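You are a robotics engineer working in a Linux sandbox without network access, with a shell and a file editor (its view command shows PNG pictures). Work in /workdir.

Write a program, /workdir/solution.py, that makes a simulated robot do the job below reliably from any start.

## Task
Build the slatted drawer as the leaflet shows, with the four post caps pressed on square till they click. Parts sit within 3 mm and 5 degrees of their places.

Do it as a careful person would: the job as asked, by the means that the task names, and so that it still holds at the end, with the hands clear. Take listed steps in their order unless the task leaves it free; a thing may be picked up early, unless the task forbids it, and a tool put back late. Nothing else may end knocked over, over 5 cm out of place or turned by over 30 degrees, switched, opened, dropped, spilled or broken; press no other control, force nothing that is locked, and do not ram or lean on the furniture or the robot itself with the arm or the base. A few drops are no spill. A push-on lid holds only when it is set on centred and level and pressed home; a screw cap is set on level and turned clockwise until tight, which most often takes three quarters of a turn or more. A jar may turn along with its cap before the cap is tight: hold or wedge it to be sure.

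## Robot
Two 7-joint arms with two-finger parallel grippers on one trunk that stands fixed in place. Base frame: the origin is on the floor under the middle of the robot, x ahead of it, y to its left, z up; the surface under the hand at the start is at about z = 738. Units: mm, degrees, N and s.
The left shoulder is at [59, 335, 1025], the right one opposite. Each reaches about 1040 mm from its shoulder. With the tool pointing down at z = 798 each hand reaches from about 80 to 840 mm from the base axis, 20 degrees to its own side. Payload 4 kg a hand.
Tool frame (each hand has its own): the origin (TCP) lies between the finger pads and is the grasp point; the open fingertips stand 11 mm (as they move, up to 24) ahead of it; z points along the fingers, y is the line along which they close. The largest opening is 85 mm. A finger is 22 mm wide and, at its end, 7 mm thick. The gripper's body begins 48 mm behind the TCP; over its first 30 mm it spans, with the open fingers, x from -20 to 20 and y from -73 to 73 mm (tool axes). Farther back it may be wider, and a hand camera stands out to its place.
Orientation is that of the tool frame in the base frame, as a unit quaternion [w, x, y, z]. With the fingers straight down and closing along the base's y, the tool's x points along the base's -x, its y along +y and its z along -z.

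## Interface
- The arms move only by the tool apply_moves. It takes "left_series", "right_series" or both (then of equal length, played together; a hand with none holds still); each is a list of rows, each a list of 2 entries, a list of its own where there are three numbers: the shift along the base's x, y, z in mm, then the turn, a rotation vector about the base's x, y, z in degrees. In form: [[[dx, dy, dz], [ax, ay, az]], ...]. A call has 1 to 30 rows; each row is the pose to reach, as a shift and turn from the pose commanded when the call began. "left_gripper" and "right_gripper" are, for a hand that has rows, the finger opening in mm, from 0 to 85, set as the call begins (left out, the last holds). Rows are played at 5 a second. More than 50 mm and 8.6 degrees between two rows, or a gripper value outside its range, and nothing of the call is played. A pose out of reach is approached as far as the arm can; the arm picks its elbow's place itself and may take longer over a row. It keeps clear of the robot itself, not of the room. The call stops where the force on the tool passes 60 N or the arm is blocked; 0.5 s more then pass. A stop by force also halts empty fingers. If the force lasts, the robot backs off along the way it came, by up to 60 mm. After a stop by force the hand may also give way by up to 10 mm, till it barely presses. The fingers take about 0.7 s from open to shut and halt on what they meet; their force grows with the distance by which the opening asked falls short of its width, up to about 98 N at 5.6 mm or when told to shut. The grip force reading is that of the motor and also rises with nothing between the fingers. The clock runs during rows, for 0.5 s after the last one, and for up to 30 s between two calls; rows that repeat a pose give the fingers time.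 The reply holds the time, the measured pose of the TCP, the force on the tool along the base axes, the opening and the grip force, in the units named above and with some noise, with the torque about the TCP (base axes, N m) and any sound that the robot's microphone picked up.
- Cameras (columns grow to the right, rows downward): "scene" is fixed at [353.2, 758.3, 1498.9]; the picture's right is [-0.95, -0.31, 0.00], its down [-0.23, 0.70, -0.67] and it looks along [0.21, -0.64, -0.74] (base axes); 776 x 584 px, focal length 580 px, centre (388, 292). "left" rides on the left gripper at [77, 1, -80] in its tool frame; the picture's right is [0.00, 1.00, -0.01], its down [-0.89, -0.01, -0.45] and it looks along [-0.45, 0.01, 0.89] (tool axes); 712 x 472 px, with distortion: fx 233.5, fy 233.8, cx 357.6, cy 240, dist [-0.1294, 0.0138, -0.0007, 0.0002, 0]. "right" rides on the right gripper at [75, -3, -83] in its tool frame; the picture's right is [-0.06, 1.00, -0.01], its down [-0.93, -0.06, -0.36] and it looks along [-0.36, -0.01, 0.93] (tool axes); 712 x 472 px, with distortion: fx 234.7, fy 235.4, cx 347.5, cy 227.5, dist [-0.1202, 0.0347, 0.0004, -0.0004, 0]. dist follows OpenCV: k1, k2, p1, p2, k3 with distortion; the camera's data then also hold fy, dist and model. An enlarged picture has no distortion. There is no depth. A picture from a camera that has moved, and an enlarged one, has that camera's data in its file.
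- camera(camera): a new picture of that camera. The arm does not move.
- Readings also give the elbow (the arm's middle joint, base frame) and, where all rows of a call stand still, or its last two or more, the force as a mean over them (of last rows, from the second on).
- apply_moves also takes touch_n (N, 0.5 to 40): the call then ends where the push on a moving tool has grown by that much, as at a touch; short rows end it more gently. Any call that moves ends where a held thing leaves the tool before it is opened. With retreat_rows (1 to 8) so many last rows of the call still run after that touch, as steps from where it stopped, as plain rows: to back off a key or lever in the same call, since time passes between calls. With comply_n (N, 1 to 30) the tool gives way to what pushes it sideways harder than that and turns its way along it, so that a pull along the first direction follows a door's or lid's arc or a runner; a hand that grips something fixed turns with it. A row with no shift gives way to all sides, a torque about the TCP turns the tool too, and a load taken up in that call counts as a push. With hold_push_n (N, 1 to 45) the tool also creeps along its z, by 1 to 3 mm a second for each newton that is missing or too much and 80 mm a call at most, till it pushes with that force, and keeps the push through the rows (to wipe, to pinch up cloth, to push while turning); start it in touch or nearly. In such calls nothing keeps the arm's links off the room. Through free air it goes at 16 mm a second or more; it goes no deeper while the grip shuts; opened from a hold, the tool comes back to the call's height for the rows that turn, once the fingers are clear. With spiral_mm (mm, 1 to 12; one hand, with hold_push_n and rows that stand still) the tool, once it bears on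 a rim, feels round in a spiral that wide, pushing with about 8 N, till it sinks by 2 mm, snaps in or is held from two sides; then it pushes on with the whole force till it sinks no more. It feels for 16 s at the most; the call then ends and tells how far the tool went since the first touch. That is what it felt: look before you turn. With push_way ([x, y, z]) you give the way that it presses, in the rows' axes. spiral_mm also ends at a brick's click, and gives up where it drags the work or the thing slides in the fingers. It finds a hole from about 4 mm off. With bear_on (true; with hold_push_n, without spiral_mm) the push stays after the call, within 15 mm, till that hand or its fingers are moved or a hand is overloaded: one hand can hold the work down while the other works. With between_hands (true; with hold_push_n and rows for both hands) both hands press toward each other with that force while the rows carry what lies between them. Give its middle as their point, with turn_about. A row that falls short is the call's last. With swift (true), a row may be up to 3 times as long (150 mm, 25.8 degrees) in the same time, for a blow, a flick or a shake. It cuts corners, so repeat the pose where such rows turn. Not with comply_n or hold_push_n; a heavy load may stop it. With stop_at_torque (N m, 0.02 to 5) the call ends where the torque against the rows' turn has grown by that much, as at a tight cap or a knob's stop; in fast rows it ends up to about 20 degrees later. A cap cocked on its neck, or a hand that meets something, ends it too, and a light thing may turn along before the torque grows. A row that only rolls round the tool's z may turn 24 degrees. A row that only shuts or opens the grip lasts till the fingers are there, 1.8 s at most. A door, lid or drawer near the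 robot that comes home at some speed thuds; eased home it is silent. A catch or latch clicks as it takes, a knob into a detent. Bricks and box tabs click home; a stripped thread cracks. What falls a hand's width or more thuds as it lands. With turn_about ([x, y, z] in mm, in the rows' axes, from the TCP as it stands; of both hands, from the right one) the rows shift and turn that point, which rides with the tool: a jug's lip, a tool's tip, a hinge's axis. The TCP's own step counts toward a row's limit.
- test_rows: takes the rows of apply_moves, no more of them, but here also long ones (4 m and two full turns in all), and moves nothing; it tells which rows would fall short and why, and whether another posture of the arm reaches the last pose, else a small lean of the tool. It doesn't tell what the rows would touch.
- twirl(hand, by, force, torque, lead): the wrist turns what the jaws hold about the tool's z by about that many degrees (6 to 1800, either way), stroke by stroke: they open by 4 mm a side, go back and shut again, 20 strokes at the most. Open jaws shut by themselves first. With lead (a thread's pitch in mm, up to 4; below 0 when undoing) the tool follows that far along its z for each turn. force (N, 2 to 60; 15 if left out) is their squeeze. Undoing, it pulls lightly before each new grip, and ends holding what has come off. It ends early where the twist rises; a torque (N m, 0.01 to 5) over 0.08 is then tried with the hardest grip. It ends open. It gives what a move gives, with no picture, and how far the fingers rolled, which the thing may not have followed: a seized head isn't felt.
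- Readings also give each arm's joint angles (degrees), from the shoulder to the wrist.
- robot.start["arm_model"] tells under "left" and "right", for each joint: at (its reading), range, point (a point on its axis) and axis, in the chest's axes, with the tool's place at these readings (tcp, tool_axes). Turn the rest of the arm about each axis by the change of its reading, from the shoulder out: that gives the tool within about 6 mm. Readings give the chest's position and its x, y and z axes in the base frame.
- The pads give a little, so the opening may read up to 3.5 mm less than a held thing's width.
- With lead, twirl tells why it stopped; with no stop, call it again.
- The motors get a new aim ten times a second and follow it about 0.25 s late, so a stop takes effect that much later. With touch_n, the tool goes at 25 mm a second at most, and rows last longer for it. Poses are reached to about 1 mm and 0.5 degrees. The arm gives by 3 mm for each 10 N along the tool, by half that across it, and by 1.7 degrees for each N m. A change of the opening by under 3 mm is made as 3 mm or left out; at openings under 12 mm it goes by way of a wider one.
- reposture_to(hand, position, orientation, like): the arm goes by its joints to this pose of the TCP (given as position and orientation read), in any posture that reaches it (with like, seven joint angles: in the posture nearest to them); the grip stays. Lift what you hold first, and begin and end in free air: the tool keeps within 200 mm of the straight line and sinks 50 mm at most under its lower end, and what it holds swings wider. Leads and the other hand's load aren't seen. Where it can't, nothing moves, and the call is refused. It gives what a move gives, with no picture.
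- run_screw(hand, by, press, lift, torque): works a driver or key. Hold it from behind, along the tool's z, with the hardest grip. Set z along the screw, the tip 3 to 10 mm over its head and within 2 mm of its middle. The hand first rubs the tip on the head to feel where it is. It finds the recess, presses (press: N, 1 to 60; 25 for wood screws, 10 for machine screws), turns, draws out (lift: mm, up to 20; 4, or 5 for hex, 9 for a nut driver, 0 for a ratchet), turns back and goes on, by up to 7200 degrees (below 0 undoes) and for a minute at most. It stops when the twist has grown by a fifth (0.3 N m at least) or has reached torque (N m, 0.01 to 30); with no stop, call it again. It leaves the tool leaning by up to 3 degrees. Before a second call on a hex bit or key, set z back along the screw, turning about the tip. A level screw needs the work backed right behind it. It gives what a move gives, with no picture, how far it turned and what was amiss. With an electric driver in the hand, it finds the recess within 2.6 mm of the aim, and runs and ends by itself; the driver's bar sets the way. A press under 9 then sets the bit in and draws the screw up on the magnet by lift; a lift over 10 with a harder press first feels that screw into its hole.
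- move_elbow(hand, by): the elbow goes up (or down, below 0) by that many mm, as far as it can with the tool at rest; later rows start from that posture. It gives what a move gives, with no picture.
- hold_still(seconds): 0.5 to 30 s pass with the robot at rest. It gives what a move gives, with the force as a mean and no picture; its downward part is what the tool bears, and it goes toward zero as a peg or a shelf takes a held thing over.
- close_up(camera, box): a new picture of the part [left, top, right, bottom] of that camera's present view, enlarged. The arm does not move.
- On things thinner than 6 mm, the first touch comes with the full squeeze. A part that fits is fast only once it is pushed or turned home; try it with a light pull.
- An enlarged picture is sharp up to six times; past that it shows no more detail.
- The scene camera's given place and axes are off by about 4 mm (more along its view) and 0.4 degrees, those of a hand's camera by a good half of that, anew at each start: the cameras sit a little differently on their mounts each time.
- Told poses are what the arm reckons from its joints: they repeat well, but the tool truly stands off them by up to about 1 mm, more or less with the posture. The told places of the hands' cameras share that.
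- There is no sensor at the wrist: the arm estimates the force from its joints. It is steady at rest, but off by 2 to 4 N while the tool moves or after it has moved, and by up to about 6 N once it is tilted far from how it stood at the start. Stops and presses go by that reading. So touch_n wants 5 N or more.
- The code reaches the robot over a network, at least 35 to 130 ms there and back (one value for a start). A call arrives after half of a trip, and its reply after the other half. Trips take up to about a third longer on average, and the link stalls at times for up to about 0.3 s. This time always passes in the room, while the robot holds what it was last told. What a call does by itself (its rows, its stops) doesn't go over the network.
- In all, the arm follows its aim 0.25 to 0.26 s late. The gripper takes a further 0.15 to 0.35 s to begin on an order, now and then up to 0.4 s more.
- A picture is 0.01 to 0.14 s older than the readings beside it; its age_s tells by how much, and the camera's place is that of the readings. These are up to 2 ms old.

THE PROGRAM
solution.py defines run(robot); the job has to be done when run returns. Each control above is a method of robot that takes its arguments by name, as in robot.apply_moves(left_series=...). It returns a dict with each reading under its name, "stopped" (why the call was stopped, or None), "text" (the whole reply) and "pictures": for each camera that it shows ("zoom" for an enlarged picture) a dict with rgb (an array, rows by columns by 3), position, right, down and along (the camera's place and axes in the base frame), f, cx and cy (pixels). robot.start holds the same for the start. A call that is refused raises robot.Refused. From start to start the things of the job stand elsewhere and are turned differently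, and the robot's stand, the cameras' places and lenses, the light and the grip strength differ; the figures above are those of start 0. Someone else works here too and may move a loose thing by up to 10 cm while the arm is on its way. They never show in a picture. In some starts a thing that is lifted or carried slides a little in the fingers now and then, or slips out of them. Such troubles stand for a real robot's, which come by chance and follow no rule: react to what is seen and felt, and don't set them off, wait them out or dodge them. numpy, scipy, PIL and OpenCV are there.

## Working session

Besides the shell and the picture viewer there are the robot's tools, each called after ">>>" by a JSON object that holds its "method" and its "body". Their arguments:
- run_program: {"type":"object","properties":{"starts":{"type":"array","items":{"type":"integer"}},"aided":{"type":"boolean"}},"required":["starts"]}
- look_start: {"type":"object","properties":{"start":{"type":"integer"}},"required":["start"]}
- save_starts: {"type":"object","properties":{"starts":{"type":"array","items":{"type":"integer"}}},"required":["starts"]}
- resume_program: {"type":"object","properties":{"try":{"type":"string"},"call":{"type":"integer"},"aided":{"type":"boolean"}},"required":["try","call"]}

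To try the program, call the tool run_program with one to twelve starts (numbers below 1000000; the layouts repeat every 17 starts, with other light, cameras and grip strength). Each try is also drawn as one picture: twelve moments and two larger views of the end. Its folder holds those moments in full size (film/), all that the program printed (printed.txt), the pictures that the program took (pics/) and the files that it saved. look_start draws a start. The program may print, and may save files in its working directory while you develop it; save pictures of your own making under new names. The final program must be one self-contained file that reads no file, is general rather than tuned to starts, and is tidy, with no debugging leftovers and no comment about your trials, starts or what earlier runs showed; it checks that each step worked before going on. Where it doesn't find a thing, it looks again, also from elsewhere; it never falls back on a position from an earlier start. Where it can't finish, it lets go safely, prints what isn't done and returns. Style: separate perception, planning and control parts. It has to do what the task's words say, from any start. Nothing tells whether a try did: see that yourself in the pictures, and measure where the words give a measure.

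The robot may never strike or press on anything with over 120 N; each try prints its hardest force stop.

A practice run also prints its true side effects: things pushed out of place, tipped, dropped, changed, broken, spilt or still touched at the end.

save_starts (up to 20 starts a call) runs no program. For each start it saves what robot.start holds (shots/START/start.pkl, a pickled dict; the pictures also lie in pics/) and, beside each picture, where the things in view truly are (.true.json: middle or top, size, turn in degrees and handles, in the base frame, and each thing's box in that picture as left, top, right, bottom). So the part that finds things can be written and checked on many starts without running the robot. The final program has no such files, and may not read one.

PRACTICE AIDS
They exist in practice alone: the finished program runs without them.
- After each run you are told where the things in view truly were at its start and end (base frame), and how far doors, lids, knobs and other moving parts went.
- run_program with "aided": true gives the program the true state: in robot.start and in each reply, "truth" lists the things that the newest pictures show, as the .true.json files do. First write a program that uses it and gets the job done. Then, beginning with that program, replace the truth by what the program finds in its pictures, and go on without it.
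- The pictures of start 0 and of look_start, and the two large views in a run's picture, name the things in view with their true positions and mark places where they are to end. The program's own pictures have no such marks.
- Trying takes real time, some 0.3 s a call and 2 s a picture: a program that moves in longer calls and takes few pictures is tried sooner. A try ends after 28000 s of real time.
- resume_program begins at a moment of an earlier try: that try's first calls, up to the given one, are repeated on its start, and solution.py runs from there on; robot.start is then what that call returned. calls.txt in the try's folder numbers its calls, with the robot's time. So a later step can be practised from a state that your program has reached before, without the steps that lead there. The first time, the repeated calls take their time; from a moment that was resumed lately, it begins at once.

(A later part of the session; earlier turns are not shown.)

>>> {"method": "run_program", "body": {"starts": [1001,1002,1003,1004,1005,1006,1007,1008,1009,1010]}}

```text
start 1001: the program ran to its end; ended at 947 s after 503 calls; force stops 0; side effects: none; picture: runs/038_start1001/film.png
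truly, at the start (base frame, mm): drawer bottom middle [596.0, -92.0, 745.0], turned -2.0 degrees; corner post middle [555.0, -307.0, 801.0], turned -93.0 degrees; corner post middle [552.0, -368.0, 801.0], turned -93.0 degrees; corner post middle [549.0, -429.0, 801.0], turned -3.0 degrees; corner post middle [546.0, -491.0, 801.0], turned 88.0 degrees; long slat middle [504.0, 216.0, 772.0], turned 66.0 degrees; long slat middle [537.0, 201.0, 772.0], turned 66.0 degrees; long slat middle [570.0, 187.0, 772.0], turned 66.0 degrees; long slat middle [603.0, 173.0, 772.0], turned 66.0 degrees; short slat middle [645.0, 107.0, 772.0], turned 82.0 degrees; short slat middle [680.0, 101.0, 772.0], turned 82.0 degrees; short slat middle [716.0, 96.0, 772.0], turned 82.0 degrees; short slat middle [751.0, 91.0, 772.0], turned 82.0 degrees; divider middle [787.0, 86.0, 799.0], turned 82.0 degrees; post cap middle [736.0, -411.0, 743.0], turned -162.0 degrees; post cap middle [544.0, -573.0, 743.0], turned 56.0 degrees
truly, at the end (base frame, mm): drawer bottom middle [595.0, -160.0, 745.0], turned -2.0 degrees; corner post middle [719.0, -90.0, 799.0], turned 178.0 degrees; corner post middle [714.0, -238.0, 799.0], turned 88.0 degrees; corner post middle [471.0, -230.0, 799.0], turned -2.0 degrees; corner post middle [476.0, -81.0, 799.0], turned -92.0 degrees; long slat middle [593.0, -234.0, 778.0], turned -2.0 degrees; long slat middle [598.0, -86.0, 778.0], turned 178.0 degrees; long slat middle [593.0, -234.0, 826.0], turned -2.0 degrees; long slat middle [598.0, -85.0, 826.0], turned 178.0 degrees; short slat middle [717.0, -163.0, 778.0], turned -92.0 degrees; short slat middle [473.0, -155.0, 778.0], turned 88.0 degrees; short slat middle [473.0, -155.0, 826.0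], turned 88.0 degrees; short slat middle [737.0, 113.0, 772.0], turned 112.0 degrees; divider middle [637.0, 73.0, 799.0], turned 112.0 degrees; post cap middle [736.0, -411.0, 743.0], turned -162.0 degrees; post cap middle [544.0, -573.0, 743.0], turned 56.0 degrees
Not done: no short slat can be taken to its place. Not in place: 1 x divider, 1 x short slat, 4 x post cap

start 1002: the program ran to its end; ended at 840 s after 400 calls; force stops 0; side effects: none; picture: runs/038_start1002/film.png
truly, at the start (base frame, mm): drawer bottom middle [526.0, 36.0, 752.0], turned -95.0 degrees; corner post middle [545.0, -175.0, 808.0], turned -14.0 degrees; corner post middle [527.0, -234.0, 808.0], turned -112.0 degrees; corner post middle [510.0, -293.0, 808.0], turned -112.0 degrees; corner post middle [493.0, -352.0, 808.0], turned 158.0 degrees; long slat middle [409.0, 344.0, 779.0], turned 86.0 degrees; long slat middle [445.0, 342.0, 779.0], turned 86.0 degrees; long slat middle [481.0, 340.0, 779.0], turned 86.0 degrees; long slat middle [517.0, 338.0, 779.0], turned 86.0 degrees; short slat middle [570.0, 287.0, 779.0], turned 83.0 degrees; short slat middle [605.0, 283.0, 779.0], turned 83.0 degrees; short slat middle [641.0, 278.0, 779.0], turned 83.0 degrees; short slat middle [677.0, 274.0, 779.0], turned 83.0 degrees; divider middle [712.0, 270.0, 806.0], turned 83.0 degrees; post cap middle [328.0, -95.0, 750.0], turned -98.0 degrees; post cap middle [322.0, 26.0, 750.0], turned 57.0 degrees
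truly, at the end (base frame, mm): drawer bottom middle [527.0, 38.0, 752.0], turned -95.0 degrees; corner post middle [612.0, 152.0, 806.0], turned 175.0 degrees; corner post middle [465.0, 166.0, 806.0], turned -95.0 degrees; corner post middle [442.0, -77.0, 806.0], turned -5.0 degrees; corner post middle [590.0, -90.0, 806.0], turned 85.0 degrees; long slat middle [601.0, 31.0, 833.0], turned 85.0 degrees; long slat middle [454.0, 44.0, 833.0], turned 85.0 degrees; long slat middle [453.0, 44.0, 785.0], turned 85.0 degrees; long slat middle [601.0, 31.0, 785.0], turned 85.0 degrees; short slat middle [539.0, 159.0, 785.0], turned 175.0 degrees; short slat middle [516.0, -84.0, 785.0], turned 175.0 degrees; short slat middle [517.0, -84.0, 833.0], turned 175.0 degrees; short slat middle [538.0, 159.0, 833.0], turned 174.0 degrees; divider middle [527.0, 38.0, 795.0], turned 175.0 degrees; post cap middle [465.0, 166.0, 865.0], turned -5.0 degrees; post cap middle [590.0, -90.0, 865.0], turned 85.0 degrees
The drawer is built, and all four caps have clicked.

start 1003: the program ran to its end; ended at 1033 s after 489 calls; force stops 0; side effects: none; picture: runs/038_start1003/film.png
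truly, at the start (base frame, mm): drawer bottom middle [531.0, 40.0, 747.0], turned -85.0 degrees; corner post middle [680.0, -174.0, 798.0], turned 140.0 degrees; corner post middle [645.0, -216.0, 798.0], turned 44.0 degrees; corner post middle [610.0, -258.0, 798.0], turned -40.0 degrees; corner post middle [575.0, -300.0, 798.0], turned -42.0 degrees; long slat middle [432.0, 406.0, 771.0], turned 74.0 degrees; long slat middle [463.0, 397.0, 771.0], turned 74.0 degrees; long slat middle [494.0, 389.0, 771.0], turned 74.0 degrees; long slat middle [525.0, 380.0, 771.0], turned 74.0 degrees; short slat middle [694.0, 316.0, 771.0], turned 71.0 degrees; short slat middle [725.0, 305.0, 771.0], turned 71.0 degrees; short slat middle [755.0, 294.0, 771.0], turned 71.0 degrees; short slat middle [785.0, 284.0, 771.0], turned 71.0 degrees; divider middle [816.0, 273.0, 795.0], turned 71.0 degrees; post cap middle [564.0, -158.0, 745.0], turned -4.0 degrees; post cap middle [326.0, -105.0, 745.0], turned 94.0 degrees
truly, at the end (base frame, mm): drawer bottom middle [532.0, 40.0, 747.0], turned -85.0 degrees; corner post middle [589.0, 155.0, 796.0], turned -175.0 degrees; corner post middle [607.0, -63.0, 796.0], turned 95.0 degrees; corner post middle [475.0, -74.0, 796.0], turned 5.0 degrees; corner post middle [456.0, 143.0, 796.0], turned -85.0 degrees; long slat middle [465.0, 34.0, 820.0], turned -85.0 degrees; long slat middle [598.0, 45.0, 777.0], turned -85.0 degrees; long slat middle [465.0, 34.0, 777.0], turned -85.0 degrees; long slat middle [598.0, 46.0, 820.0], turned -85.0 degrees; short slat middle [523.0, 149.0, 777.0], turned 5.0 degrees; short slat middle [541.0, -69.0, 777.0], turned 5.0 degrees; short slat middle [522.0, 149.0, 820.0], turned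 -175.0 degrees; short slat middle [541.0, -69.0, 820.0], turned -175.0 degrees; divider middle [532.0, 40.0, 785.0], turned -175.0 degrees; post cap middle [475.0, -74.0, 848.0], turned 95.0 degrees; post cap middle [589.0, 155.0, 848.0], turned -175.0 degrees
The drawer is built, and all four caps have clicked.

start 1004: the program ran to its end; ended at 854 s after 410 calls; force stops 0; side effects: none; picture: runs/038_start1004/film.png
truly, at the start (base frame, mm): drawer bottom middle [581.0, 166.0, 746.0], turned -70.0 degrees; corner post middle [488.0, 8.0, 796.0], turned 11.0 degrees; corner post middle [498.0, -46.0, 796.0], turned -164.0 degrees; corner post middle [508.0, -99.0, 796.0], turned 7.0 degrees; corner post middle [518.0, -153.0, 796.0], turned 106.0 degrees; long slat middle [382.0, 415.0, 769.0], turned 104.0 degrees; long slat middle [413.0, 423.0, 769.0], turned 104.0 degrees; long slat middle [444.0, 431.0, 769.0], turned 104.0 degrees; long slat middle [475.0, 439.0, 769.0], turned -76.0 degrees; short slat middle [598.0, 427.0, 769.0], turned 96.0 degrees; short slat middle [630.0, 430.0, 769.0], turned 96.0 degrees; short slat middle [661.0, 433.0, 769.0], turned 96.0 degrees; short slat middle [693.0, 437.0, 769.0], turned 96.0 degrees; divider middle [726.0, 426.0, 793.0], turned 96.0 degrees; post cap middle [423.0, 184.0, 744.0], turned -98.0 degrees; post cap middle [607.0, -162.0, 744.0], turned 22.0 degrees
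truly, at the end (base frame, mm): drawer bottom middle [585.0, 165.0, 746.0], turned -72.0 degrees; corner post middle [681.0, 83.0, 794.0], turned 108.0 degrees; corner post middle [489.0, 247.0, 794.0], turned -71.0 degrees; corner post middle [557.0, 41.0, 794.0], turned 18.0 degrees; corner post middle [614.0, 288.0, 794.0], turned -161.0 degrees; long slat middle [523.0, 144.0, 817.0], turned 108.0 degrees; long slat middle [648.0, 185.0, 817.0], turned 108.0 degrees; long slat middle [648.0, 186.0, 775.0], turned 108.0 degrees; long slat middle [523.0, 144.0, 775.0], turned -72.0 degrees; short slat middle [619.0, 62.0, 775.0], turned -162.0 degrees; short slat middle [552.0, 267.0, 775.0], turned -162.0 degrees; short slat middle [619.0, 62.0, 817.0], turned -162.0 degrees; short slat middle [552.0, 267.0, 817.0], turned -162.0 degrees; divider middle [585.0, 165.0, 784.0], turned -162.0 degrees; post cap middle [489.0, 247.0, 846.0], turned -71.0 degrees; post cap middle [557.0, 41.0, 846.0], turned 108.0 degrees
The drawer is built, and all four caps have clicked.

start 1005: the program ran to its end; ended at 898 s after 421 calls; force stops 0; side effects: none; picture: runs/038_start1005/film.png
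truly, at the start (base frame, mm): drawer bottom middle [443.0, 229.0, 745.0], turned -73.0 degrees; corner post middle [592.0, 51.0, 802.0], turned 178.0 degrees; corner post middle [594.0, -11.0, 802.0], turned 6.0 degrees; corner post middle [597.0, -73.0, 802.0], turned 2.0 degrees; corner post middle [599.0, -135.0, 802.0], turned 92.0 degrees; long slat middle [313.0, 510.0, 772.0], turned 89.0 degrees; long slat middle [350.0, 510.0, 772.0], turned 89.0 degrees; long slat middle [386.0, 509.0, 772.0], turned 89.0 degrees; long slat middle [422.0, 509.0, 772.0], turned 89.0 degrees; short slat middle [542.0, 537.0, 772.0], turned -47.0 degrees; short slat middle [568.0, 562.0, 772.0], turned 134.0 degrees; short slat middle [594.0, 588.0, 772.0], turned 134.0 degrees; short slat middle [621.0, 613.0, 772.0], turned 134.0 degrees; divider middle [647.0, 638.0, 799.0], turned 134.0 degrees; post cap middle [660.0, 174.0, 742.0], turned 105.0 degrees; post cap middle [747.0, -44.0, 742.0], turned -153.0 degrees
truly, at the end (base frame, mm): drawer bottom middle [444.0, 231.0, 745.0], turned -73.0 degrees; corner post middle [552.0, 135.0, 800.0], turned 107.0 degrees; corner post middle [481.0, 371.0, 800.0], turned -162.0 degrees; corner post middle [337.0, 328.0, 800.0], turned -73.0 degrees; corner post middle [408.0, 91.0, 800.0], turned 17.0 degrees; long slat middle [516.0, 253.0, 827.0], turned -73.0 degrees; long slat middle [372.0, 209.0, 827.0], turned -73.0 degrees; long slat middle [516.0, 253.0, 778.0], turned -73.0 degrees; long slat middle [373.0, 209.0, 778.0], turned -73.0 degrees; short slat middle [409.0, 350.0, 778.0], turned 16.0 degrees; short slat middle [480.0, 113.0, 778.0], turned -163.0 degrees; short slat middle [480.0, 113.0, 827.0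], turned -163.0 degrees; short slat middle [409.0, 350.0, 827.0], turned -164.0 degrees; divider middle [444.0, 231.0, 788.0], turned -164.0 degrees; post cap middle [552.0, 135.0, 859.0], turned 106.0 degrees; post cap middle [337.0, 328.0, 859.0], turned -73.0 degrees
The drawer is built, and all four caps have clicked.

start 1006: the program ran to its end; ended at 917 s after 446 calls; force stops 0; side effects: none; picture: runs/038_start1006/film.png
truly, at the start (base frame, mm): drawer bottom middle [597.0, 38.0, 756.0], turned 5.0 degrees; corner post middle [621.0, -107.0, 810.0], turned 10.0 degrees; corner post middle [626.0, -166.0, 810.0], turned -86.0 degrees; corner post middle [630.0, -224.0, 810.0], turned -171.0 degrees; corner post middle [635.0, -283.0, 810.0], turned 8.0 degrees; long slat middle [414.0, 276.0, 782.0], turned 95.0 degrees; long slat middle [449.0, 279.0, 782.0], turned 95.0 degrees; long slat middle [483.0, 281.0, 782.0], turned 95.0 degrees; long slat middle [517.0, 284.0, 782.0], turned 95.0 degrees; short slat middle [587.0, 333.0, 782.0], turned 89.0 degrees; short slat middle [622.0, 332.0, 782.0], turned 88.0 degrees; short slat middle [656.0, 331.0, 782.0], turned 88.0 degrees; short slat middle [690.0, 329.0, 782.0], turned 88.0 degrees; divider middle [725.0, 328.0, 807.0], turned 88.0 degrees; post cap middle [515.0, -159.0, 754.0], turned 58.0 degrees; post cap middle [769.0, -247.0, 754.0], turned 49.0 degrees
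truly, at the end (base frame, mm): drawer bottom middle [600.0, 39.0, 756.0], turned 5.0 degrees; corner post middle [723.0, -20.0, 808.0], turned 95.0 degrees; corner post middle [710.0, 120.0, 808.0], turned -175.0 degrees; corner post middle [491.0, -43.0, 808.0], turned 6.0 degrees; corner post middle [477.0, 99.0, 808.0], turned -85.0 degrees; long slat middle [607.0, -32.0, 833.0], turned 6.0 degrees; long slat middle [607.0, -32.0, 788.0], turned 6.0 degrees; long slat middle [594.0, 110.0, 788.0], turned 5.0 degrees; long slat middle [594.0, 110.0, 833.0], turned 5.0 degrees; short slat middle [717.0, 50.0, 788.0], turned 95.0 degrees; short slat middle [484.0, 28.0, 788.0], turned 95.0 degrees; short slat middle [484.0, 28.0, 833.0], turned 96.0 degrees; short slat middle [716.0, 50.0, 833.0], turned 95.0 degrees; divider middle [600.0, 39.0, 797.0], turned 95.0 degrees; post cap middle [710.0, 120.0, 864.0], turned 5.0 degrees; post cap middle [723.0, -20.0, 864.0], turned 5.0 degrees
The drawer is built, and all four caps have clicked.

start 1007: the program ran to its end; ended at 936 s after 433 calls; force stops 0; side effects: none; picture: runs/038_start1007/film.png
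truly, at the start (base frame, mm): drawer bottom middle [390.0, -53.0, 752.0], turned -92.0 degrees; corner post middle [492.0, -258.0, 809.0], turned -13.0 degrees; corner post middle [478.0, -318.0, 809.0], turned -103.0 degrees; corner post middle [464.0, -377.0, 809.0], turned 172.0 degrees; corner post middle [449.0, -437.0, 809.0], turned -16.0 degrees; long slat middle [319.0, 236.0, 779.0], turned 85.0 degrees; long slat middle [355.0, 233.0, 779.0], turned 85.0 degrees; long slat middle [391.0, 230.0, 779.0], turned -94.0 degrees; long slat middle [427.0, 226.0, 779.0], turned 85.0 degrees; short slat middle [519.0, 246.0, 779.0], turned 82.0 degrees; short slat middle [554.0, 241.0, 779.0], turned 82.0 degrees; short slat middle [590.0, 235.0, 779.0], turned 82.0 degrees; short slat middle [626.0, 230.0, 779.0], turned 82.0 degrees; divider middle [661.0, 225.0, 806.0], turned 82.0 degrees; post cap middle [302.0, -359.0, 750.0], turned 94.0 degrees; post cap middle [257.0, -265.0, 750.0], turned -178.0 degrees
truly, at the end (base frame, mm): drawer bottom middle [392.0, -53.0, 752.0], turned -92.0 degrees; corner post middle [313.0, -172.0, 807.0], turned -2.0 degrees; corner post middle [322.0, 72.0, 807.0], turned -92.0 degrees; corner post middle [471.0, 66.0, 807.0], turned 178.0 degrees; corner post middle [462.0, -178.0, 807.0], turned 87.0 degrees; long slat middle [467.0, -56.0, 833.0], turned 88.0 degrees; long slat middle [318.0, -50.0, 786.0], turned 88.0 degrees; long slat middle [466.0, -56.0, 786.0], turned -92.0 degrees; long slat middle [318.0, -51.0, 833.0], turned 88.0 degrees; short slat middle [397.0, 69.0, 786.0], turned 178.0 degrees; short slat middle [388.0, -175.0, 786.0], turned 178.0 degrees; short slat middle [388.0, -175.0,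 833.0], turned 178.0 degrees; short slat middle [397.0, 69.0, 833.0], turned 178.0 degrees; divider middle [392.0, -53.0, 795.0], turned 178.0 degrees; post cap middle [471.0, 66.0, 865.0], turned 178.0 degrees; post cap middle [462.0, -178.0, 865.0], turned 178.0 degrees
The drawer is built, and all four caps have clicked.

start 1008: the program ran to its end; ended at 864 s after 411 calls; force stops 0; side effects: none; picture: runs/038_start1008/film.png
truly, at the start (base frame, mm): drawer bottom middle [519.0, 167.0, 739.0], turned -83.0 degrees; corner post middle [518.0, -40.0, 792.0], turned 4.0 degrees; corner post middle [522.0, -97.0, 792.0], turned -80.0 degrees; corner post middle [526.0, -155.0, 792.0], turned -82.0 degrees; corner post middle [530.0, -212.0, 792.0], turned 7.0 degrees; long slat middle [354.0, 484.0, 765.0], turned 74.0 degrees; long slat middle [386.0, 475.0, 765.0], turned 74.0 degrees; long slat middle [419.0, 466.0, 765.0], turned 74.0 degrees; long slat middle [451.0, 457.0, 765.0], turned 74.0 degrees; short slat middle [555.0, 473.0, 765.0], turned 85.0 degrees; short slat middle [589.0, 471.0, 765.0], turned 86.0 degrees; short slat middle [622.0, 469.0, 765.0], turned 86.0 degrees; short slat middle [656.0, 467.0, 765.0], turned 86.0 degrees; divider middle [689.0, 465.0, 789.0], turned 86.0 degrees; post cap middle [513.0, -294.0, 737.0], turned -134.0 degrees; post cap middle [682.0, 111.0, 737.0], turned -88.0 degrees
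truly, at the end (base frame, mm): drawer bottom middle [520.0, 167.0, 739.0], turned -84.0 degrees; corner post middle [576.0, 288.0, 790.0], turned -173.0 degrees; corner post middle [438.0, 272.0, 790.0], turned -84.0 degrees; corner post middle [601.0, 61.0, 790.0], turned 96.0 degrees; corner post middle [463.0, 45.0, 790.0], turned 6.0 degrees; long slat middle [589.0, 174.0, 815.0], turned -84.0 degrees; long slat middle [450.0, 159.0, 815.0], turned -84.0 degrees; long slat middle [589.0, 174.0, 770.0], turned -84.0 degrees; long slat middle [450.0, 158.0, 770.0], turned -84.0 degrees; short slat middle [532.0, 53.0, 770.0], turned -174.0 degrees; short slat middle [507.0, 280.0, 770.0], turned -174.0 degrees; short slat middle [532.0, 53.0, 815.0], turned -174.0 degrees; short slat middle [507.0, 280.0, 815.0], turned -174.0 degrees; divider middle [519.0, 166.0, 779.0], turned -174.0 degrees; post cap middle [601.0, 61.0, 845.0], turned -84.0 degrees; post cap middle [576.0, 288.0, 845.0], turned 7.0 degrees
The drawer is built, and all four caps have clicked.

start 1009: the program ran to its end; ended at 904 s after 431 calls; force stops 0; side effects: none; picture: runs/038_start1009/film.png
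truly, at the start (base frame, mm): drawer bottom middle [582.0, -73.0, 757.0], turned 170.0 degrees; corner post middle [490.0, -245.0, 809.0], turned -32.0 degrees; corner post middle [461.0, -293.0, 809.0], turned -122.0 degrees; corner post middle [431.0, -340.0, 809.0], turned -116.0 degrees; corner post middle [402.0, -387.0, 809.0], turned -126.0 degrees; long slat middle [375.0, 209.0, 782.0], turned 78.0 degrees; long slat middle [407.0, 202.0, 782.0], turned 78.0 degrees; long slat middle [439.0, 195.0, 782.0], turned 78.0 degrees; long slat middle [476.0, 210.0, 782.0], turned 78.0 degrees; short slat middle [590.0, 227.0, 782.0], turned 105.0 degrees; short slat middle [622.0, 235.0, 782.0], turned 105.0 degrees; short slat middle [653.0, 244.0, 782.0], turned 105.0 degrees; short slat middle [685.0, 253.0, 782.0], turned 105.0 degrees; divider middle [716.0, 261.0, 806.0], turned 105.0 degrees; post cap middle [301.0, -437.0, 756.0], turned -114.0 degrees; post cap middle [318.0, -77.0, 756.0], turned -170.0 degrees
truly, at the end (base frame, mm): drawer bottom middle [586.0, -73.0, 757.0], turned 171.0 degrees; corner post middle [466.0, -122.0, 807.0], turned -9.0 degrees; corner post middle [488.0, 11.0, 807.0], turned -99.0 degrees; corner post middle [684.0, -158.0, 807.0], turned 81.0 degrees; corner post middle [706.0, -25.0, 807.0], turned 170.0 degrees; long slat middle [597.0, -7.0, 831.0], turned -10.0 degrees; long slat middle [574.0, -140.0, 831.0], turned -9.0 degrees; long slat middle [575.0, -140.0, 788.0], turned -9.0 degrees; long slat middle [597.0, -7.0, 788.0], turned 171.0 degrees; short slat middle [477.0, -54.0, 788.0], turned 81.0 degrees; short slat middle [695.0, -91.0, 788.0], turned 81.0 degrees; short slat middle [695.0, -91.0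, 831.0], turned 81.0 degrees; short slat middle [477.0, -54.0, 831.0], turned 80.0 degrees; divider middle [586.0, -73.0, 796.0], turned 81.0 degrees; post cap middle [706.0, -25.0, 860.0], turned 81.0 degrees; post cap middle [488.0, 11.0, 860.0], turned 80.0 degrees
The drawer is built, and all four caps have clicked.

start 1010: the program ran to its end; ended at 884 s after 410 calls; force stops 0; side effects: none; picture: runs/038_start1010/film.png
truly, at the start (base frame, mm): drawer bottom middle [564.0, 72.0, 753.0], turned 97.0 degrees; corner post middle [568.0, -106.0, 803.0], turned -7.0 degrees; corner post middle [558.0, -159.0, 803.0], turned -101.0 degrees; corner post middle [547.0, -213.0, 803.0], turned -103.0 degrees; corner post middle [537.0, -266.0, 803.0], turned -105.0 degrees; long slat middle [483.0, 372.0, 777.0], turned 68.0 degrees; long slat middle [512.0, 361.0, 777.0], turned 68.0 degrees; long slat middle [542.0, 349.0, 777.0], turned 68.0 degrees; long slat middle [572.0, 337.0, 777.0], turned 68.0 degrees; short slat middle [676.0, 318.0, 777.0], turned -66.0 degrees; short slat middle [705.0, 331.0, 777.0], turned 114.0 degrees; short slat middle [734.0, 344.0, 777.0], turned 114.0 degrees; short slat middle [763.0, 357.0, 777.0], turned 114.0 degrees; divider middle [792.0, 370.0, 800.0], turned -66.0 degrees; post cap middle [411.0, -118.0, 751.0], turned -154.0 degrees; post cap middle [327.0, -92.0, 751.0], turned -93.0 degrees
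truly, at the end (base frame, mm): drawer bottom middle [563.0, 72.0, 753.0], turned 98.0 degrees; corner post middle [612.0, 188.0, 801.0], turned -172.0 degrees; corner post middle [482.0, 169.0, 801.0], turned -82.0 degrees; corner post middle [644.0, -26.0, 801.0], turned 98.0 degrees; corner post middle [514.0, -45.0, 801.0], turned 9.0 degrees; long slat middle [628.0, 81.0, 782.0], turned -82.0 degrees; long slat middle [498.0, 61.0, 782.0], turned -82.0 degrees; long slat middle [497.0, 62.0, 825.0], turned -82.0 degrees; long slat middle [628.0, 82.0, 825.0], turned -82.0 degrees; short slat middle [548.0, 179.0, 782.0], turned 8.0 degrees; short slat middle [579.0, -36.0, 782.0], turned -172.0 degrees; short slat middle [579.0, -36.0, 825.0], turned -171.0 degrees; short slat middle [546.0, 179.0, 825.0], turned 8.0 degrees; divider middle [563.0, 71.0, 791.0], turned 9.0 degrees; post cap middle [482.0, 169.0, 853.0], turned -81.0 degrees; post cap middle [514.0, -45.0, 853.0], turned -172.0 degrees
The drawer is built, and all four caps have clicked.
```

```bash
cd /workdir && ls runs/038_start1001 | head; cat runs/038_start1001/printed.txt | cut -c1-300 | tail -5; grep -n -vE "close_up|camera" runs/038_start1001/calls.txt | wc -l; sed -n 1,5p runs/038_start1001/calls.txt | cut -c1-250; grep -nE "thud|slip|left the|stopp" runs/038_start1001/calls.txt | cut -c1-200 | head -20; cat dev/sum.sh
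```

```text
calls.txt
film
film.png
pics
printed.txt
solution.py
Not done: no short slat can be taken to its place. Not in place: 1 x divider, 1 x short slat, 4 x post cap
325
1 3.6 s apply_moves
2 8.1 s apply_moves
3 12.6 s apply_moves
4 13.6 s apply_moves
5 13.8 s close_up
#!/bin/bash
for r in /workdir/runs/$1*; do echo "== ${r##*/} snaps $(grep -c 'heard: snap' $r/log.txt) $(grep END $r/log.txt | cut -c16-)"; grep -E "TROUBLE|!|side view|Error|REFUSED|HANDOVER|admit|pick up|close in" $r/log.txt | grep -vE "heard: (snap|thud)$|reposture_to $" | sed -E 's/side view \[[^]]*\]/side view/; s/; the commanded.*//' | cut -c1-150; done
```

View /workdir/runs/038_start1001/film.png

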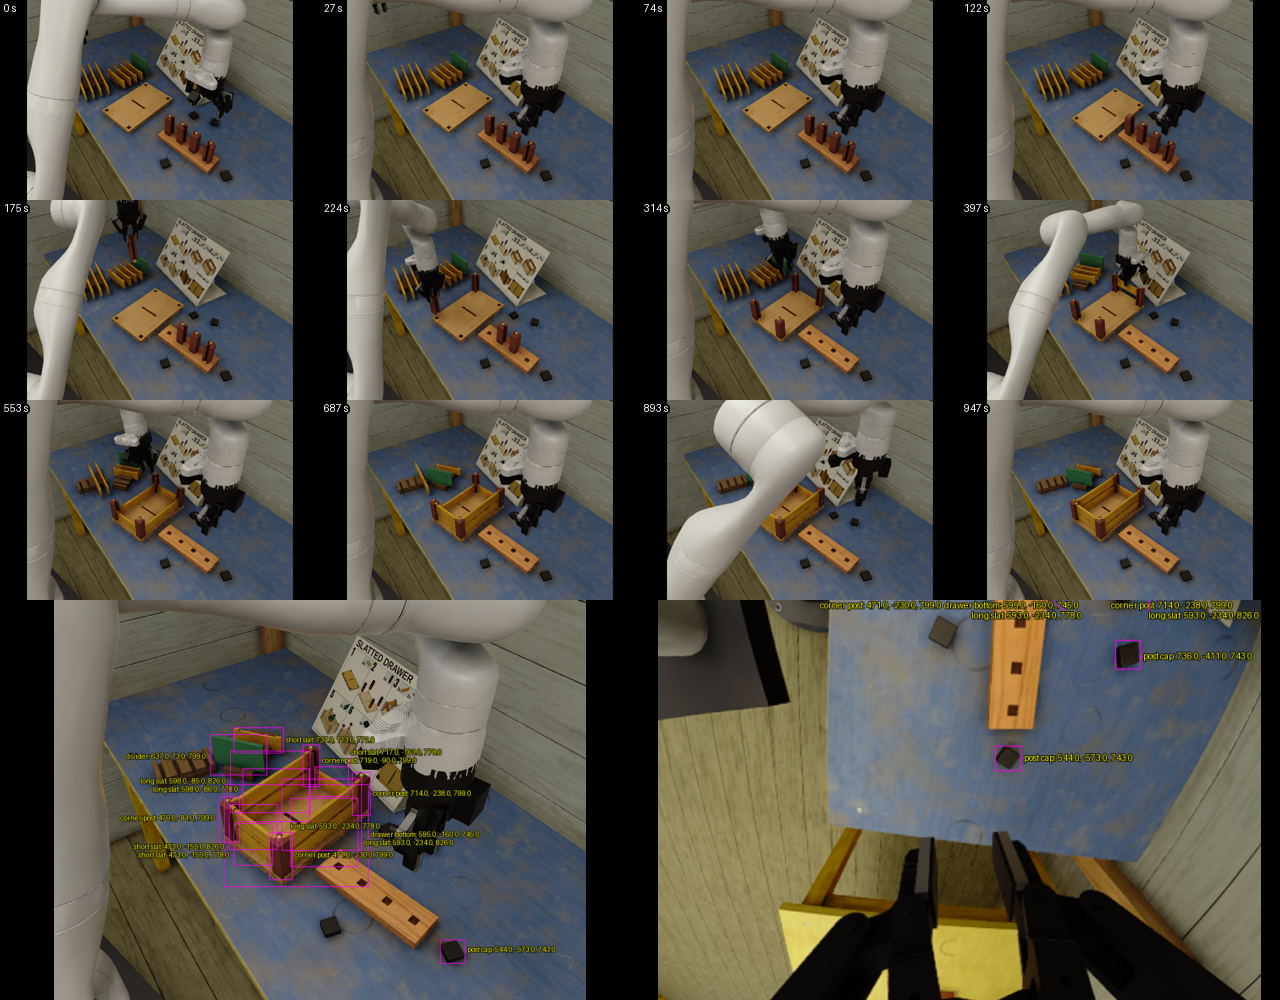

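```bash
cd /workdir && cat src/g_job.py
```

```text
# ======================================================================================
# The job
# ======================================================================================

SURVEY_HEIGHT = 1070.0
SURVEY = [(440, 520), (440, 380), (440, 235), (440, 90), (590, 110), (600, 250), (600, 390), (580, 520)]
SURVEY_CHANGES = [(0, 0, 0), (45, -65, 25), (-35, -35, -25)]    # x, y and spin, for looking from elsewhere
NUDGES = [(0, 0), (0, 0), (1.5, 0), (-1.5, 0), (0, 1.5), (0, -1.5), (3, 0), (-3, 0), (0, 3), (0, -3)]
MOST_TRANSFERS = 16     # in one go at a step
MOST_SETBACKS = 6       # in a row, with no further part built


def surroundings(body, margin=(40, 45, 0)):
    """The corners of the space round a body that a close look should take in."""
    return Box(body.bounds().pose, body.bounds().half + margin).corners()


class Builder:
    def __init__(self, robot):
        self.hands = [Hand(robot, "left"), Hand(robot, "right")]
        self.scene = Scene()
        self.steps = []
        self.inspected = []         # for each step that has been looked over, its parts
        self.survey_changes = itertools.cycle(SURVEY_CHANGES)
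        self.rack_home = None       # where the short rack stood, while it is slid nearer
        self.rack_tries = 3         # how often sliding it back may still hold the job up

    def partner(self, hand):
        return self.hands[hand is self.hands[0]]

    def loads(self):
        return [hand.load for hand in self.hands if hand.load]

    def load_planner(self, hand):
        return Planner(self.scene, [hand], hand.load.kind, [hand.hold()])

    # ---- Getting about ----

    def travel(self, hand, goal, opening=None):
        """Takes a hand over everything on the table to `goal`, with the other hand out of the way."""
        self.park(self.partner(hand))
        self.go(hand, goal, opening)

    def go(self, hand, goal, opening=None):
        scene, other = self.scene, self.partner(hand)
        hull = Solid.hand(max(hand.gap, opening or 0), hand.load)
        room = room_of(scene.bodies + ([other.held()] if other.load else []), other.boxes())
        floor = scene.table + 150 * scene.scale
        route = plan_route(hand.arm, hand.aim, goal, hand.joints[6], hull, room, floor)
        hand.follow(route, opening)

    def park(self, hand):
        pose = tool_pose((SURVEY[0][0], hand.arm.sign * SURVEY[0][1], SURVEY_HEIGHT), -90 * hand.arm.sign)
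        if difference(hand.aim, pose)[0] > 10:
            self.go(hand, pose, None if hand.load else 30)
            hand.relax()

    # ---- Looking round ----

    def survey(self):
        """Pictures of the whole table, from other places than the last time."""
        views, (ahead, aside, spin) = [], next(self.survey_changes)
        for hand, (x, y) in itertools.product(self.hands, SURVEY):
            sign = hand.arm.sign
            pose = tool_pose((x + ahead, sign * (y + aside), SURVEY_HEIGHT), sign * (spin - 90))
            self.travel(hand, hand.arm.clamp(pose))
            views.append(hand.look(None, hand.held().boxes() if hand.load else ()))
        return views

    def feel_bottom(self):
        """Touches the bottom's top face with shut fingers, and returns its height."""
        bottom = self.scene.bottom
        spots = [bottom.pose @ tool_pose((x, 0, fingertip(0)), spin) for x, spin in ((-35, 0), (35, 180))]
        hand, pose = min(itertools.product(self.hands, spots), key=lambda pair: pair[0].arm.strain(pair[1]))
        self.travel(hand, raised(pose, 30), 0)
        views = [hand.look()]
        if not hand.feel(raised(pose, -20), 6, 2):
            raise Trouble("the drawer bottom is not where it was seen")
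        top = hand.pose[2, 3] - fingertip(0)
        hand.follow([raised(pose, 60)])
        return top, views

    def views_round(self, hand, place, height, points=None):
        """Pictures from four sides of a place, from `height` over it."""
        sign, views = hand.arm.sign, []
        out = unit((place - hand.arm.shoulder) * (X + Y))
        aside = np.cross(Z, out)
        for spin, lean in ((-125, -10 * aside), (-80, 25 * sign * out - 15 * aside),
                           (0, -28 * aside), (125, -10 * aside)):
            pose = tool_pose(place + height * Z, heading(out) + sign * spin, lean)
            self.travel(hand, hand.arm.clamp(pose), 30)
            views.append(hand.look(points))
        return views

    def views_round_bottom(self, hand, height):
        bottom = self.scene.bottom
        corners = np.vstack([body.bounds().corners() for body in self.scene.group(bottom)])
        return self.views_round(hand, bottom.pose[:3, 3], height, corners)

    def get_bearings(self):
        """Measures the bottom, the cameras and the table's height, then finds all other things."""
        scene = self.scene = Scene()
        for hand in self.hands:
            hand.mount = Mount()
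            self.park(hand)
        views = self.survey()
        balance_colours(views, scene.table)
        scene.outline = find_table(views, scene.table)
        bottom = find_bottom(views, scene, 12, 0.06)
        if bottom is None:
            raise Trouble("the drawer bottom was not found")
        scene.set_bottom(bottom)
        scene.bodies += filter(None, [find_leaflet(views, scene.table)])
        for hand in self.hands[::-1]:
            views += self.views_round_bottom(hand, 170)
        top, near = self.feel_bottom()
        if not scene.calibrate(views + near, [hand.mount for hand in self.hands], top):
            raise Trouble("the drawer bottom could not be measured")
        scene.take_stock(views)
        scene.find_caps(views)
        self.steps = building_steps(scene.bottom)

    # ---- Taking parts ----

    def seize(self, hand, part, grip):
        """Looks closely at a part and grips it. Returns the part as it lies in the tool frame."""
        scene = self.scene
        reach_in = part.top() - part.pose[2, 3] - GRIP_FLOOR[part.kind] * scene.scale
        over, views = hand.arm.clamp(raised(part.pose @ grip.pose, reach_in + LOOK)), []
        if not scene.in_sight(part, (over @ hand.camera)[:3, 3]):
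            views = self.views_round(hand, part.middle(), scene.table + 185 - part.middle()[2], surroundings(part))
        self.travel(hand, over, grip.opening)
        views.append(hand.look(surroundings(part)))
        if not (scene.track(part, views) and scene.pinpoint(part, views)):
            if not part.base:
                scene.forget([part])
            raise Trouble(f"a {part.kind} is not where it was seen")
        if not scene.grooves_agree(part, views):
            raise Trouble("a post's grooves face another way than it seemed")
        hand.follow([raised(part.pose @ grip.pose, reach_in + 5)])
        load = hand.clasp(part, grip)
        scene.move([part], hand.pose @ inverse(grip.pose) @ inverse(part.pose))
        return load

    def draw_out(self, hand, spot):
        """Lifts the held part until it is free of `spot`."""
        seated = hand.load.at(spot.pose) if spot else hand.held()
        for force in (25, 40):
            rise = seated.foot() + clear_height(spot) - hand.held().foot()
            if rise < 3 or not hand.feel(raised(hand.aim, rise), force, 5):
                return
        raise Trouble(f"a {hand.load.kind} is stuck")

    def pick(self, hand, part, grip):
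        hand.load = self.seize(hand, part, grip)
        self.scene.forget([part])
        self.draw_out(hand, part.spot)

    def let_go(self, hand):
        hand.load = None
        hand.set_fingers(hand.grip.opening)
        hand.follow([hand.arm.clamp(raised(hand.aim, 50))])

    def examine(self, hand):
        """The other hand looks from the side at how a held board has slid or turned in the fingers."""
        if hand.load.kind not in BOARDS:
            return
        other, own = self.partner(hand), inverse(hand.load.pose)
        options = [(*meeting([hand.arm, other.arm], [own, view], self.scene.table), view)
                   for view in side_views(hand.held(), hand.pads())]
        strain, pose, view = min(options, key=lambda option: option[0])
        if not np.isfinite(strain):
            return
        self.travel(hand, pose @ own)
        self.go(other, pose @ view)
        held = hand.held()
        views = [other.look(surroundings(held, 40), hand.boxes())]
        motion = slide_in_fingers(held, hand.pads(), views)
        DEBUG("  examine", round(strain, 1), MOTION(motion, held), SHOW(views, [held], motion), CHECK(held.at(motion @ held.pose)))
        hand.load.pose = inverse(hand.pose) @ motion @ held.pose

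    # ---- Putting parts in ----

    def sight(self, hand, spot):
        """Measures where `spot` and the held part are. Returns how far that part seems to have sunk."""
        held = hand.held()
        view = hand.look(np.vstack([held.bounds().corners(), surroundings(held.at(spot.pose))]))
        motion, sag = shift_in_fingers(held, hand.pads(), view)
        hand.load.pose = inverse(hand.pose) @ motion @ held.pose
        if held.kind == CAP and hole_on_top(hand.held(), [view]):
            hand.load = hand.load.turned(180 * X)
            raise Trouble("a cap is held upside down")
        if spot.base and not self.scene.track(spot.base, [view], [hand.held()]):
            raise Trouble(f"the {spot.base.kind} is not where it was seen")
        return sag

    def lower(self, hand, spot, nudge, sag):
        """Feels the held part down into `spot`, and returns whether it went all the way in."""
        seated = shifted(spot.pose, hand.pads()[:3, :2] @ nudge) @ inverse(hand.load.pose)
        radii, height = [1.2] if spot.kind in BOARDS else [1.5, 2.3, 3.2], np.inf
        hand.follow([raised(seated, clear_height(spot) - 3)])
        while True:
            hand.feel(raised(seated, -9), 6, 3)
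            before, height = height, hand.held().pose[2, 3] - spot.pose[2, 3]
            DEBUG("  sunk", spot.kind, nudge, radii, "to", round(height, 1), np.round(hand.pose[:2, 3] - seated[:2, 3], 1), hand.reading("ft_force"))
            if height < 4.5 or (height < 8.5 and abs(height - sag) < 2.5):
                return True
            if spot.kind in BOARDS and height > max(1.3 * TAB, before - 12):
                return False    # caught by one end; more pushing would turn it in the fingers
            if height > before - 2:
                if not radii:
                    return False
                hand.wiggle(radii.pop(0))

    def insert(self, hand, spot):
        """Lines the held part up over its spot and feels it in."""
        for attempt, nudge in enumerate(NUDGES):
            self.travel(hand, raised(spot.pose, clear_height(spot)) @ inverse(hand.load.pose))
            sag = self.sight(hand, spot)
            if (attempt or abs(sag) < 9) and self.lower(hand, spot, nudge, sag):
                return
            self.draw_out(hand, spot)
            self.examine(hand)
            if not np.isfinite(self.load_planner(hand).transfer(hand.held(), spot).cost):
                break
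        raise Trouble(f"a {spot.kind} does not go in")

    def put(self, hand, spot, seat):
        """Puts the held part in `spot`, lets go and checks how it stands."""
        scene = self.scene
        hand.clicked = False
        self.insert(hand, spot)
        home = seat and (spot.kind != CAP or hand.press())
        part = Body(spot.kind, spot.pose, scene.scale, spot)
        scene.bodies.append(part)
        self.let_go(hand)
        views = [hand.look(surroundings(part))]
        stands = scene.track(part, views) and scene.confirm(part, views)
        if home and scene.grooves_agree(part, views):
            scene.built[seat] = part
        if not stands:
            raise Trouble(f"a {part.kind} does not stand as it was put")

    def press_home(self, cap):
        """Presses on a cap's top with shut fingers."""
        top = cap.pose[:3, 3] + CAP_HEIGHT * cap.scale * Z
        poses = [(hand.arm.strain(raised(pose, 30)) + abs(lean), hand, pose)
                 for hand, spin, lean in itertools.product(self.hands, range(0, 360, 30), (0, 12, -12, 24, -24))
                 for pose in [tool_pose(top, spin, lean * turn(spin * Z) @ X) @ frame(-fingertip(0) * Z)]]
        _, hand, pose = min(poses, key=lambda option: option[0])
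        self.travel(hand, raised(pose, 30), 0)
        hand.clicked = False
        hand.feel(raised(pose, -6), 6, 3)
        clicked = hand.press()
        hand.follow([raised(pose, 30)])
        if not clicked:
            raise Trouble("a cap does not click")

    def transfer(self, way):
        DEBUG("TRANSFER", way.part.kind, way.hand and way.hand.side, "tilt", way.grip and round(angle_between(way.grip.pose[:3, 2], -Z) * np.sign(way.grip.pose[2, 0] + 1e-9)), "cost", round(way.cost, 1), "seat" if way.seat else "stopover", np.round(way.spot.local[:3, 3]))
        if way.hand is None:
            if way.part.kind == CAP:
                self.press_home(way.part)
            self.scene.built[way.seat] = way.part
            return
        ends = [pose @ way.grip.pose for pose in (way.part.pose, way.spot.pose)]
        try:
            if not way.hand.load:
                self.pick(way.hand, way.part, way.grip)
            self.put(way.hand, way.spot, way.seat)
        except Trouble:
            self.scene.mishaps += ends
            raise

    # ---- Parts that fell, or that turned in the fingers ----

    def seek(self, kind, views):
        """Looks closely at what, in `views`, may be a fallen part. Returns whether it was one."""
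        scene = self.scene
        for suspect in scene.suspects(kind, views)[:3]:
            place = suspect.middle()
            close = self.views_round(self.hands[int(place[1] < 0)], place, scene.table + 185 - place[2])
            if any(scene.admit(part, close) for part in scene.suspects(kind, close, [suspect])[:2]):
                return True
        return False

    def close_in(self, hand, part, grip, blinds=()):
        """Comes at a part along the fingers, looking twice, and takes it."""
        self.go(hand, hand.arm.clamp(backed(part.pose @ grip.pose, STANDOFF)), grip.opening)
        views = [hand.look(surroundings(part, 25), blinds)]
        hand.follow([backed(part.pose @ grip.pose, 48)])
        views.append(hand.look(surroundings(part, 25), blinds))
        others = self.scene.apart_from([part])
        seen, support = fit_stray(part, views, others, (3, 3, 3, 2, 2, 2), (8, 8, 8, 0, 0, 0))
        DEBUG("  close in", part.kind, round(support, 2), TWIST(inverse(part.pose @ grip.pose) @ seen.pose @ grip.pose), CHECK(part, part.pose @ grip.pose), CHECK(seen, part.pose @ grip.pose), SHOW(views, [seen], np.eye(4)))
        try:
            if support < 0.55:
                raise Trouble(f"a {part.kind} is not where it was thought to be")
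            hand.follow([backed(seen.pose @ grip.pose, 36)])
            load = hand.clasp(seen, grip)
        except Trouble:
            self.scene.mishaps.append(seen.pose @ grip.pose)
            hand.withdraw(grip.opening, 45)
            raise
        hand.load = min(load.ways_up(), key=lambda way: way.pose[2, 2])

    def retrieve(self, stray):
        """Picks a fallen part up and puts it in or by. False if the fingers can't get at it yet."""
        way = Relay(self.scene, self.hands, stray, self.open_seats(stray.kind)).pick_up()
        if way:
            hand, grip = way
            self.park(self.partner(hand))
            self.close_in(hand, stray, grip)
            self.scene.forget([stray])
            self.draw_out(hand, None)
            self.unload(hand, self.open_seats(stray.kind))
        elif drag := plan_drag(self.scene, self.hands, stray):
            self.drag(*drag)
            raise Trouble(f"a {stray.kind} lay where the fingers could not close on it")
        return bool(way)

    def drag(self, hand, path):
        """Sets shut fingers on a part, or behind it, and takes it along over the table."""
        DEBUG("DRAG", hand.side, np.round(path[0][:3, 3]), np.round(path[-1][:3, 3]), len(path), round(angle_between(path[0][:3, 2], -Z)))
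        self.travel(hand, raised(path[0], 25), 0)
        on_top = hand.feel(raised(path[0], -5), 5)
        manner = dict(hold_push_n=6, push_way=[0, 0, -1]) if on_top else dict(touch_n=7)
        hand.play(subdivide([raised(pose, hand.aim[2, 3] - pose[2, 3]) for pose in path], 6, 2)[1:], **manner)
        DEBUG("  dragged", on_top, np.round(hand.pose[:3, 3] - path[-1][:3, 3]), hand.reading("ft_force"))
        hand.aim = hand.pose
        hand.follow([hand.arm.clamp(raised(hand.aim, 40))])

    def hand_over(self, giver, seats):
        """The other hand takes the part that `giver` holds."""
        taker, hold = self.partner(giver), giver.hold()
        relay = Relay(self.scene, self.hands, giver.held(), seats)
        way = relay.hand_over(giver, hold, 1) or relay.hand_over(giver, hold, 2)
        if not way:
            raise Trouble(f"a {giver.load.kind} cannot be held so that it goes in")
        grip, pose = way
        DEBUG("HANDOVER", giver.load.kind, giver.side, np.round(pose[:3, 3]), round(angle_between(hold.pose[:3, 2], grip.pose[:3, 2])))
        self.travel(giver, pose @ hold.pose)
        self.close_in(taker, giver.held(), grip, giver.boxes())
        giver.withdraw(hold.opening, STANDOFF)

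    def lay_down(self, hand):
        """Lays the held part on the freest place of the table."""
        scene, near = self.scene, np.array([480, 150 * hand.arm.sign])
        places = [place for radius in (125, 90, 60, 30) for place in scene.free_places(near, radius, 1)]
        pose = tool_pose((0, 0, 0), -90 * hand.arm.sign) @ inverse(hand.pads()) @ hand.pose
        hung = hand.load.at(pose @ hand.load.pose)
        pose = shifted(pose, [*[*places, near][0] - hung.middle()[:2], scene.table - hung.foot()])
        self.travel(hand, hand.arm.clamp(raised(pose, 130)))
        hand.feel(raised(pose, -10), 7)
        self.let_go(hand)

    # ---- Making room ----

    def free_caps(self):
        for cap in self.scene.loose(CAP):
            if way := way_out_for(cap, self.scene, self.hands):
                self.transfer(way)

    def racked(self, kind):
        return [part for part in self.supply(kind) if part.base and part.base.kind == SHORT_RACK]

    def slide_rack(self, motions):
        """Slides the short rack over the table by a part that stands in it."""
        scene = self.scene
        ends = {part: Spot(part.kind, None, motions[-1] @ part.pose, 0)
                for part in self.racked(SHORT)[:1] or self.racked(DIVIDER)}
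        way = cheapest(Planner(scene, self.hands, part.kind).transfer(part, end) for part, end in ends.items())
        if not way:
            raise Trouble("the rack cannot be slid")
        hand, handle, rack = way.hand, way.part, way.part.base
        DEBUG("SLIDE", way.cost, MOTION(motions[-1], rack))
        self.seize(hand, handle, way.grip)
        start = hand.aim
        stopped = hand.play([motion @ start for motion in motions], touch_n=14)
        scene.move(scene.group(rack), hand.aim @ inverse(start))
        self.let_go(hand)
        if not scene.track_led(rack, handle, [hand.look(surroundings(rack))]) or stopped:
            raise Trouble("the rack did not slide to where it should")

    def fetch_rack(self):
        """Brings the short rack nearer, if its farthest part is out of reach."""
        parts = self.racked(SHORT) + self.racked(DIVIDER)
        if len(parts) == KIT[SHORT] + KIT[DIVIDER]:
            if motions := slide_nearer(self.scene, self.hands, max(parts, key=lambda part: part.pose[0, 3])):
                self.rack_home = parts[0].base.pose if self.rack_home is None else self.rack_home
                self.slide_rack(motions)

    def return_rack(self):
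        parts = self.racked(SHORT) + self.racked(DIVIDER)
        if parts and self.rack_home is not None and self.rack_tries:
            self.rack_tries -= 1
            if motions := slide_back(self.scene, parts[0].base, self.rack_home):
                self.slide_rack(motions)
            self.rack_home = None

    def shift_divider(self, slats):
        """Moves the tall divider to another slot, where it leaves the fingers more room at `slats`."""
        def hindered(place):
            return sum(norm(slat.pose[:2, 3] - place.pose[:2, 3]) < 55 for slat in slats)

        for divider in self.racked(DIVIDER):
            planner = Planner(self.scene, self.hands, DIVIDER)
            slots = [slot for slot in self.scene.stores(DIVIDER, None) if hindered(slot) < hindered(divider)]
            if way := cheapest(planner.transfer(divider, slot, None, 20 * hindered(slot)) for slot in slots):
                self.transfer(way)

    # ---- The leaflet's steps ----

    def supply(self, kind):
        """The loose parts of a kind: first those that wait in the drawer, then from near to far."""
        scene = self.scene
        return sorted(scene.loose(kind), key=lambda part: (part.base is not scene.bottom, part.pose[0, 3]))

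    def open_seats(self, kind=None):
        """The seats still to fill in the first step that isn't done."""
        left = ([seat for seat in step if seat not in self.scene.built] for step in self.steps)
        return [seat for seat in next(filter(None, left), []) if kind in (None, seat.kind)]

    def unload(self, hand, seats):
        """Takes the part that a hand holds toward one of `seats`, or else puts it by."""
        for _ in range(4 if hand.setbacks < 3 else 0):
            self.examine(hand)
            held, planner = hand.held(), self.load_planner(hand)
            ways = planner.next_transfers([held], seats) if seats and hand.setbacks < 2 else []
            if way := ways[0] if ways else planner.put_by(held):
                self.transfer(way)
                return
            try:
                self.hand_over(hand, seats)
            except Trouble:
                if hand.load:
                    self.lay_down(hand)
                raise
            hand = self.partner(hand)
        self.lay_down(hand)
        raise Trouble(f"there is no place in reach for a {held.kind}")

    def advance(self, seats):
        """Makes the hardest of the transfers toward `seats`, while there is the most room for it."""
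        kinds, ways = sorted({seat.kind for seat in seats}), []
        if SHORT in kinds:
            self.free_caps()
            self.fetch_rack()
            self.shift_divider(self.supply(SHORT)[:sum(seat.kind == SHORT for seat in seats)])
        if DIVIDER in kinds:
            self.return_rack()
        for kind in kinds:
            own = [seat for seat in seats if seat.kind == kind]
            parts = self.supply(kind)[:len(own) if kind == SHORT else None]
            ways += Planner(self.scene, self.hands, kind).next_transfers(parts, own)
        if not ways:
            self.scene.forget([part for part in self.supply(kinds[0]) if not part.base])
            raise Trouble(f"no {kinds[0]} can be taken to its place")
        self.transfer(max(ways, key=lambda way: way.cost))

    def carry_out(self, step):
        """Fills the seats of a step, and returns the parts in them."""
        for _ in range(MOST_TRANSFERS):
            parts = [self.scene.built.get(seat) for seat in step]
            if all(parts):
                return parts
            if not any(self.retrieve(stray) for stray in self.scene.strays()):
                self.advance(self.open_seats())
        raise Trouble(f"there is no headway with a {step[0].kind}")

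    def inspect(self):
        """Looks the drawer over from all sides; what doesn't stand right counts as not built."""
        scene = self.scene
        views = [view for hand in self.hands for view in self.views_round_bottom(hand, 235)]
        scene.track(scene.bottom, views)
        amiss = [part for part in scene.built.values()
                 if not (scene.grooves_agree(part, views) and scene.confirm(part, views))]
        if amiss:
            raise Trouble(f"a {amiss[0].kind} does not stand right")

    def clear_hands(self):
        for hand in sorted(self.hands, key=lambda hand: bool(hand.load)):
            if hand.opening == 0 and not hand.load:
                hand.set_fingers(min(hand.gap + 14, 85))
            self.park(hand)

    def recover(self):
        """Looks the whole table over, and frees the hands of what they hold."""
        self.clear_hands()
        views = self.survey()
        self.scene.review(views)
        self.scene.take_stock(views, self.loads())
        for hand in self.hands:
            if hand.load:
                hand.setbacks += 1
                self.unload(hand, self.open_seats(hand.load.kind))
        for kind in KIT:
            while self.scene.missing(kind) and self.seek(kind, views):
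                pass

    def attempt(self):
        if self.steps:
            self.recover()
        else:
            self.get_bearings()
        for step in self.steps:
            parts = self.carry_out(step)
            if parts not in self.inspected or step is self.steps[-1]:
                self.inspected.append(parts)
                self.inspect()

    def wind_up(self):
        """Puts by what the hands hold, slides the rack back and takes the hands clear."""
        for hand in self.hands:
            with suppress(Trouble):
                if hand.load:
                    self.unload(hand, [])
        for action in (self.return_rack, self.clear_hands):
            with suppress(Trouble):
                action()

    def build(self):
        """Does the job. Returns None, or the trouble that it could not get past."""
        setbacks, most_built, last = 0, 0, None
        while setbacks < MOST_SETBACKS:
            try:
                self.attempt()
                last = None
                break
            except Trouble as trouble:
                DEBUG("TROUBLE", trouble)
                setbacks = setbacks + 1 if len(self.scene.built) <= most_built else 1
                most_built, last = max(most_built, len(self.scene.built)), trouble
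        self.wind_up()
        return last


def run(robot):
    builder = Builder(robot)
    trouble = builder.build()
    if trouble:
        left = Counter(KIT) - Counter(part.kind for part in builder.scene.built.values())
        print(f"Not done: {trouble}. Not in place:", ", ".join(f"{n} x {kind}" for kind, n in left.items()))
    else:
        print("The drawer is built, and all four caps have clicked.")
    if builder.rack_home is not None:
        print("Not done: the short rack is not back in its place.")
```

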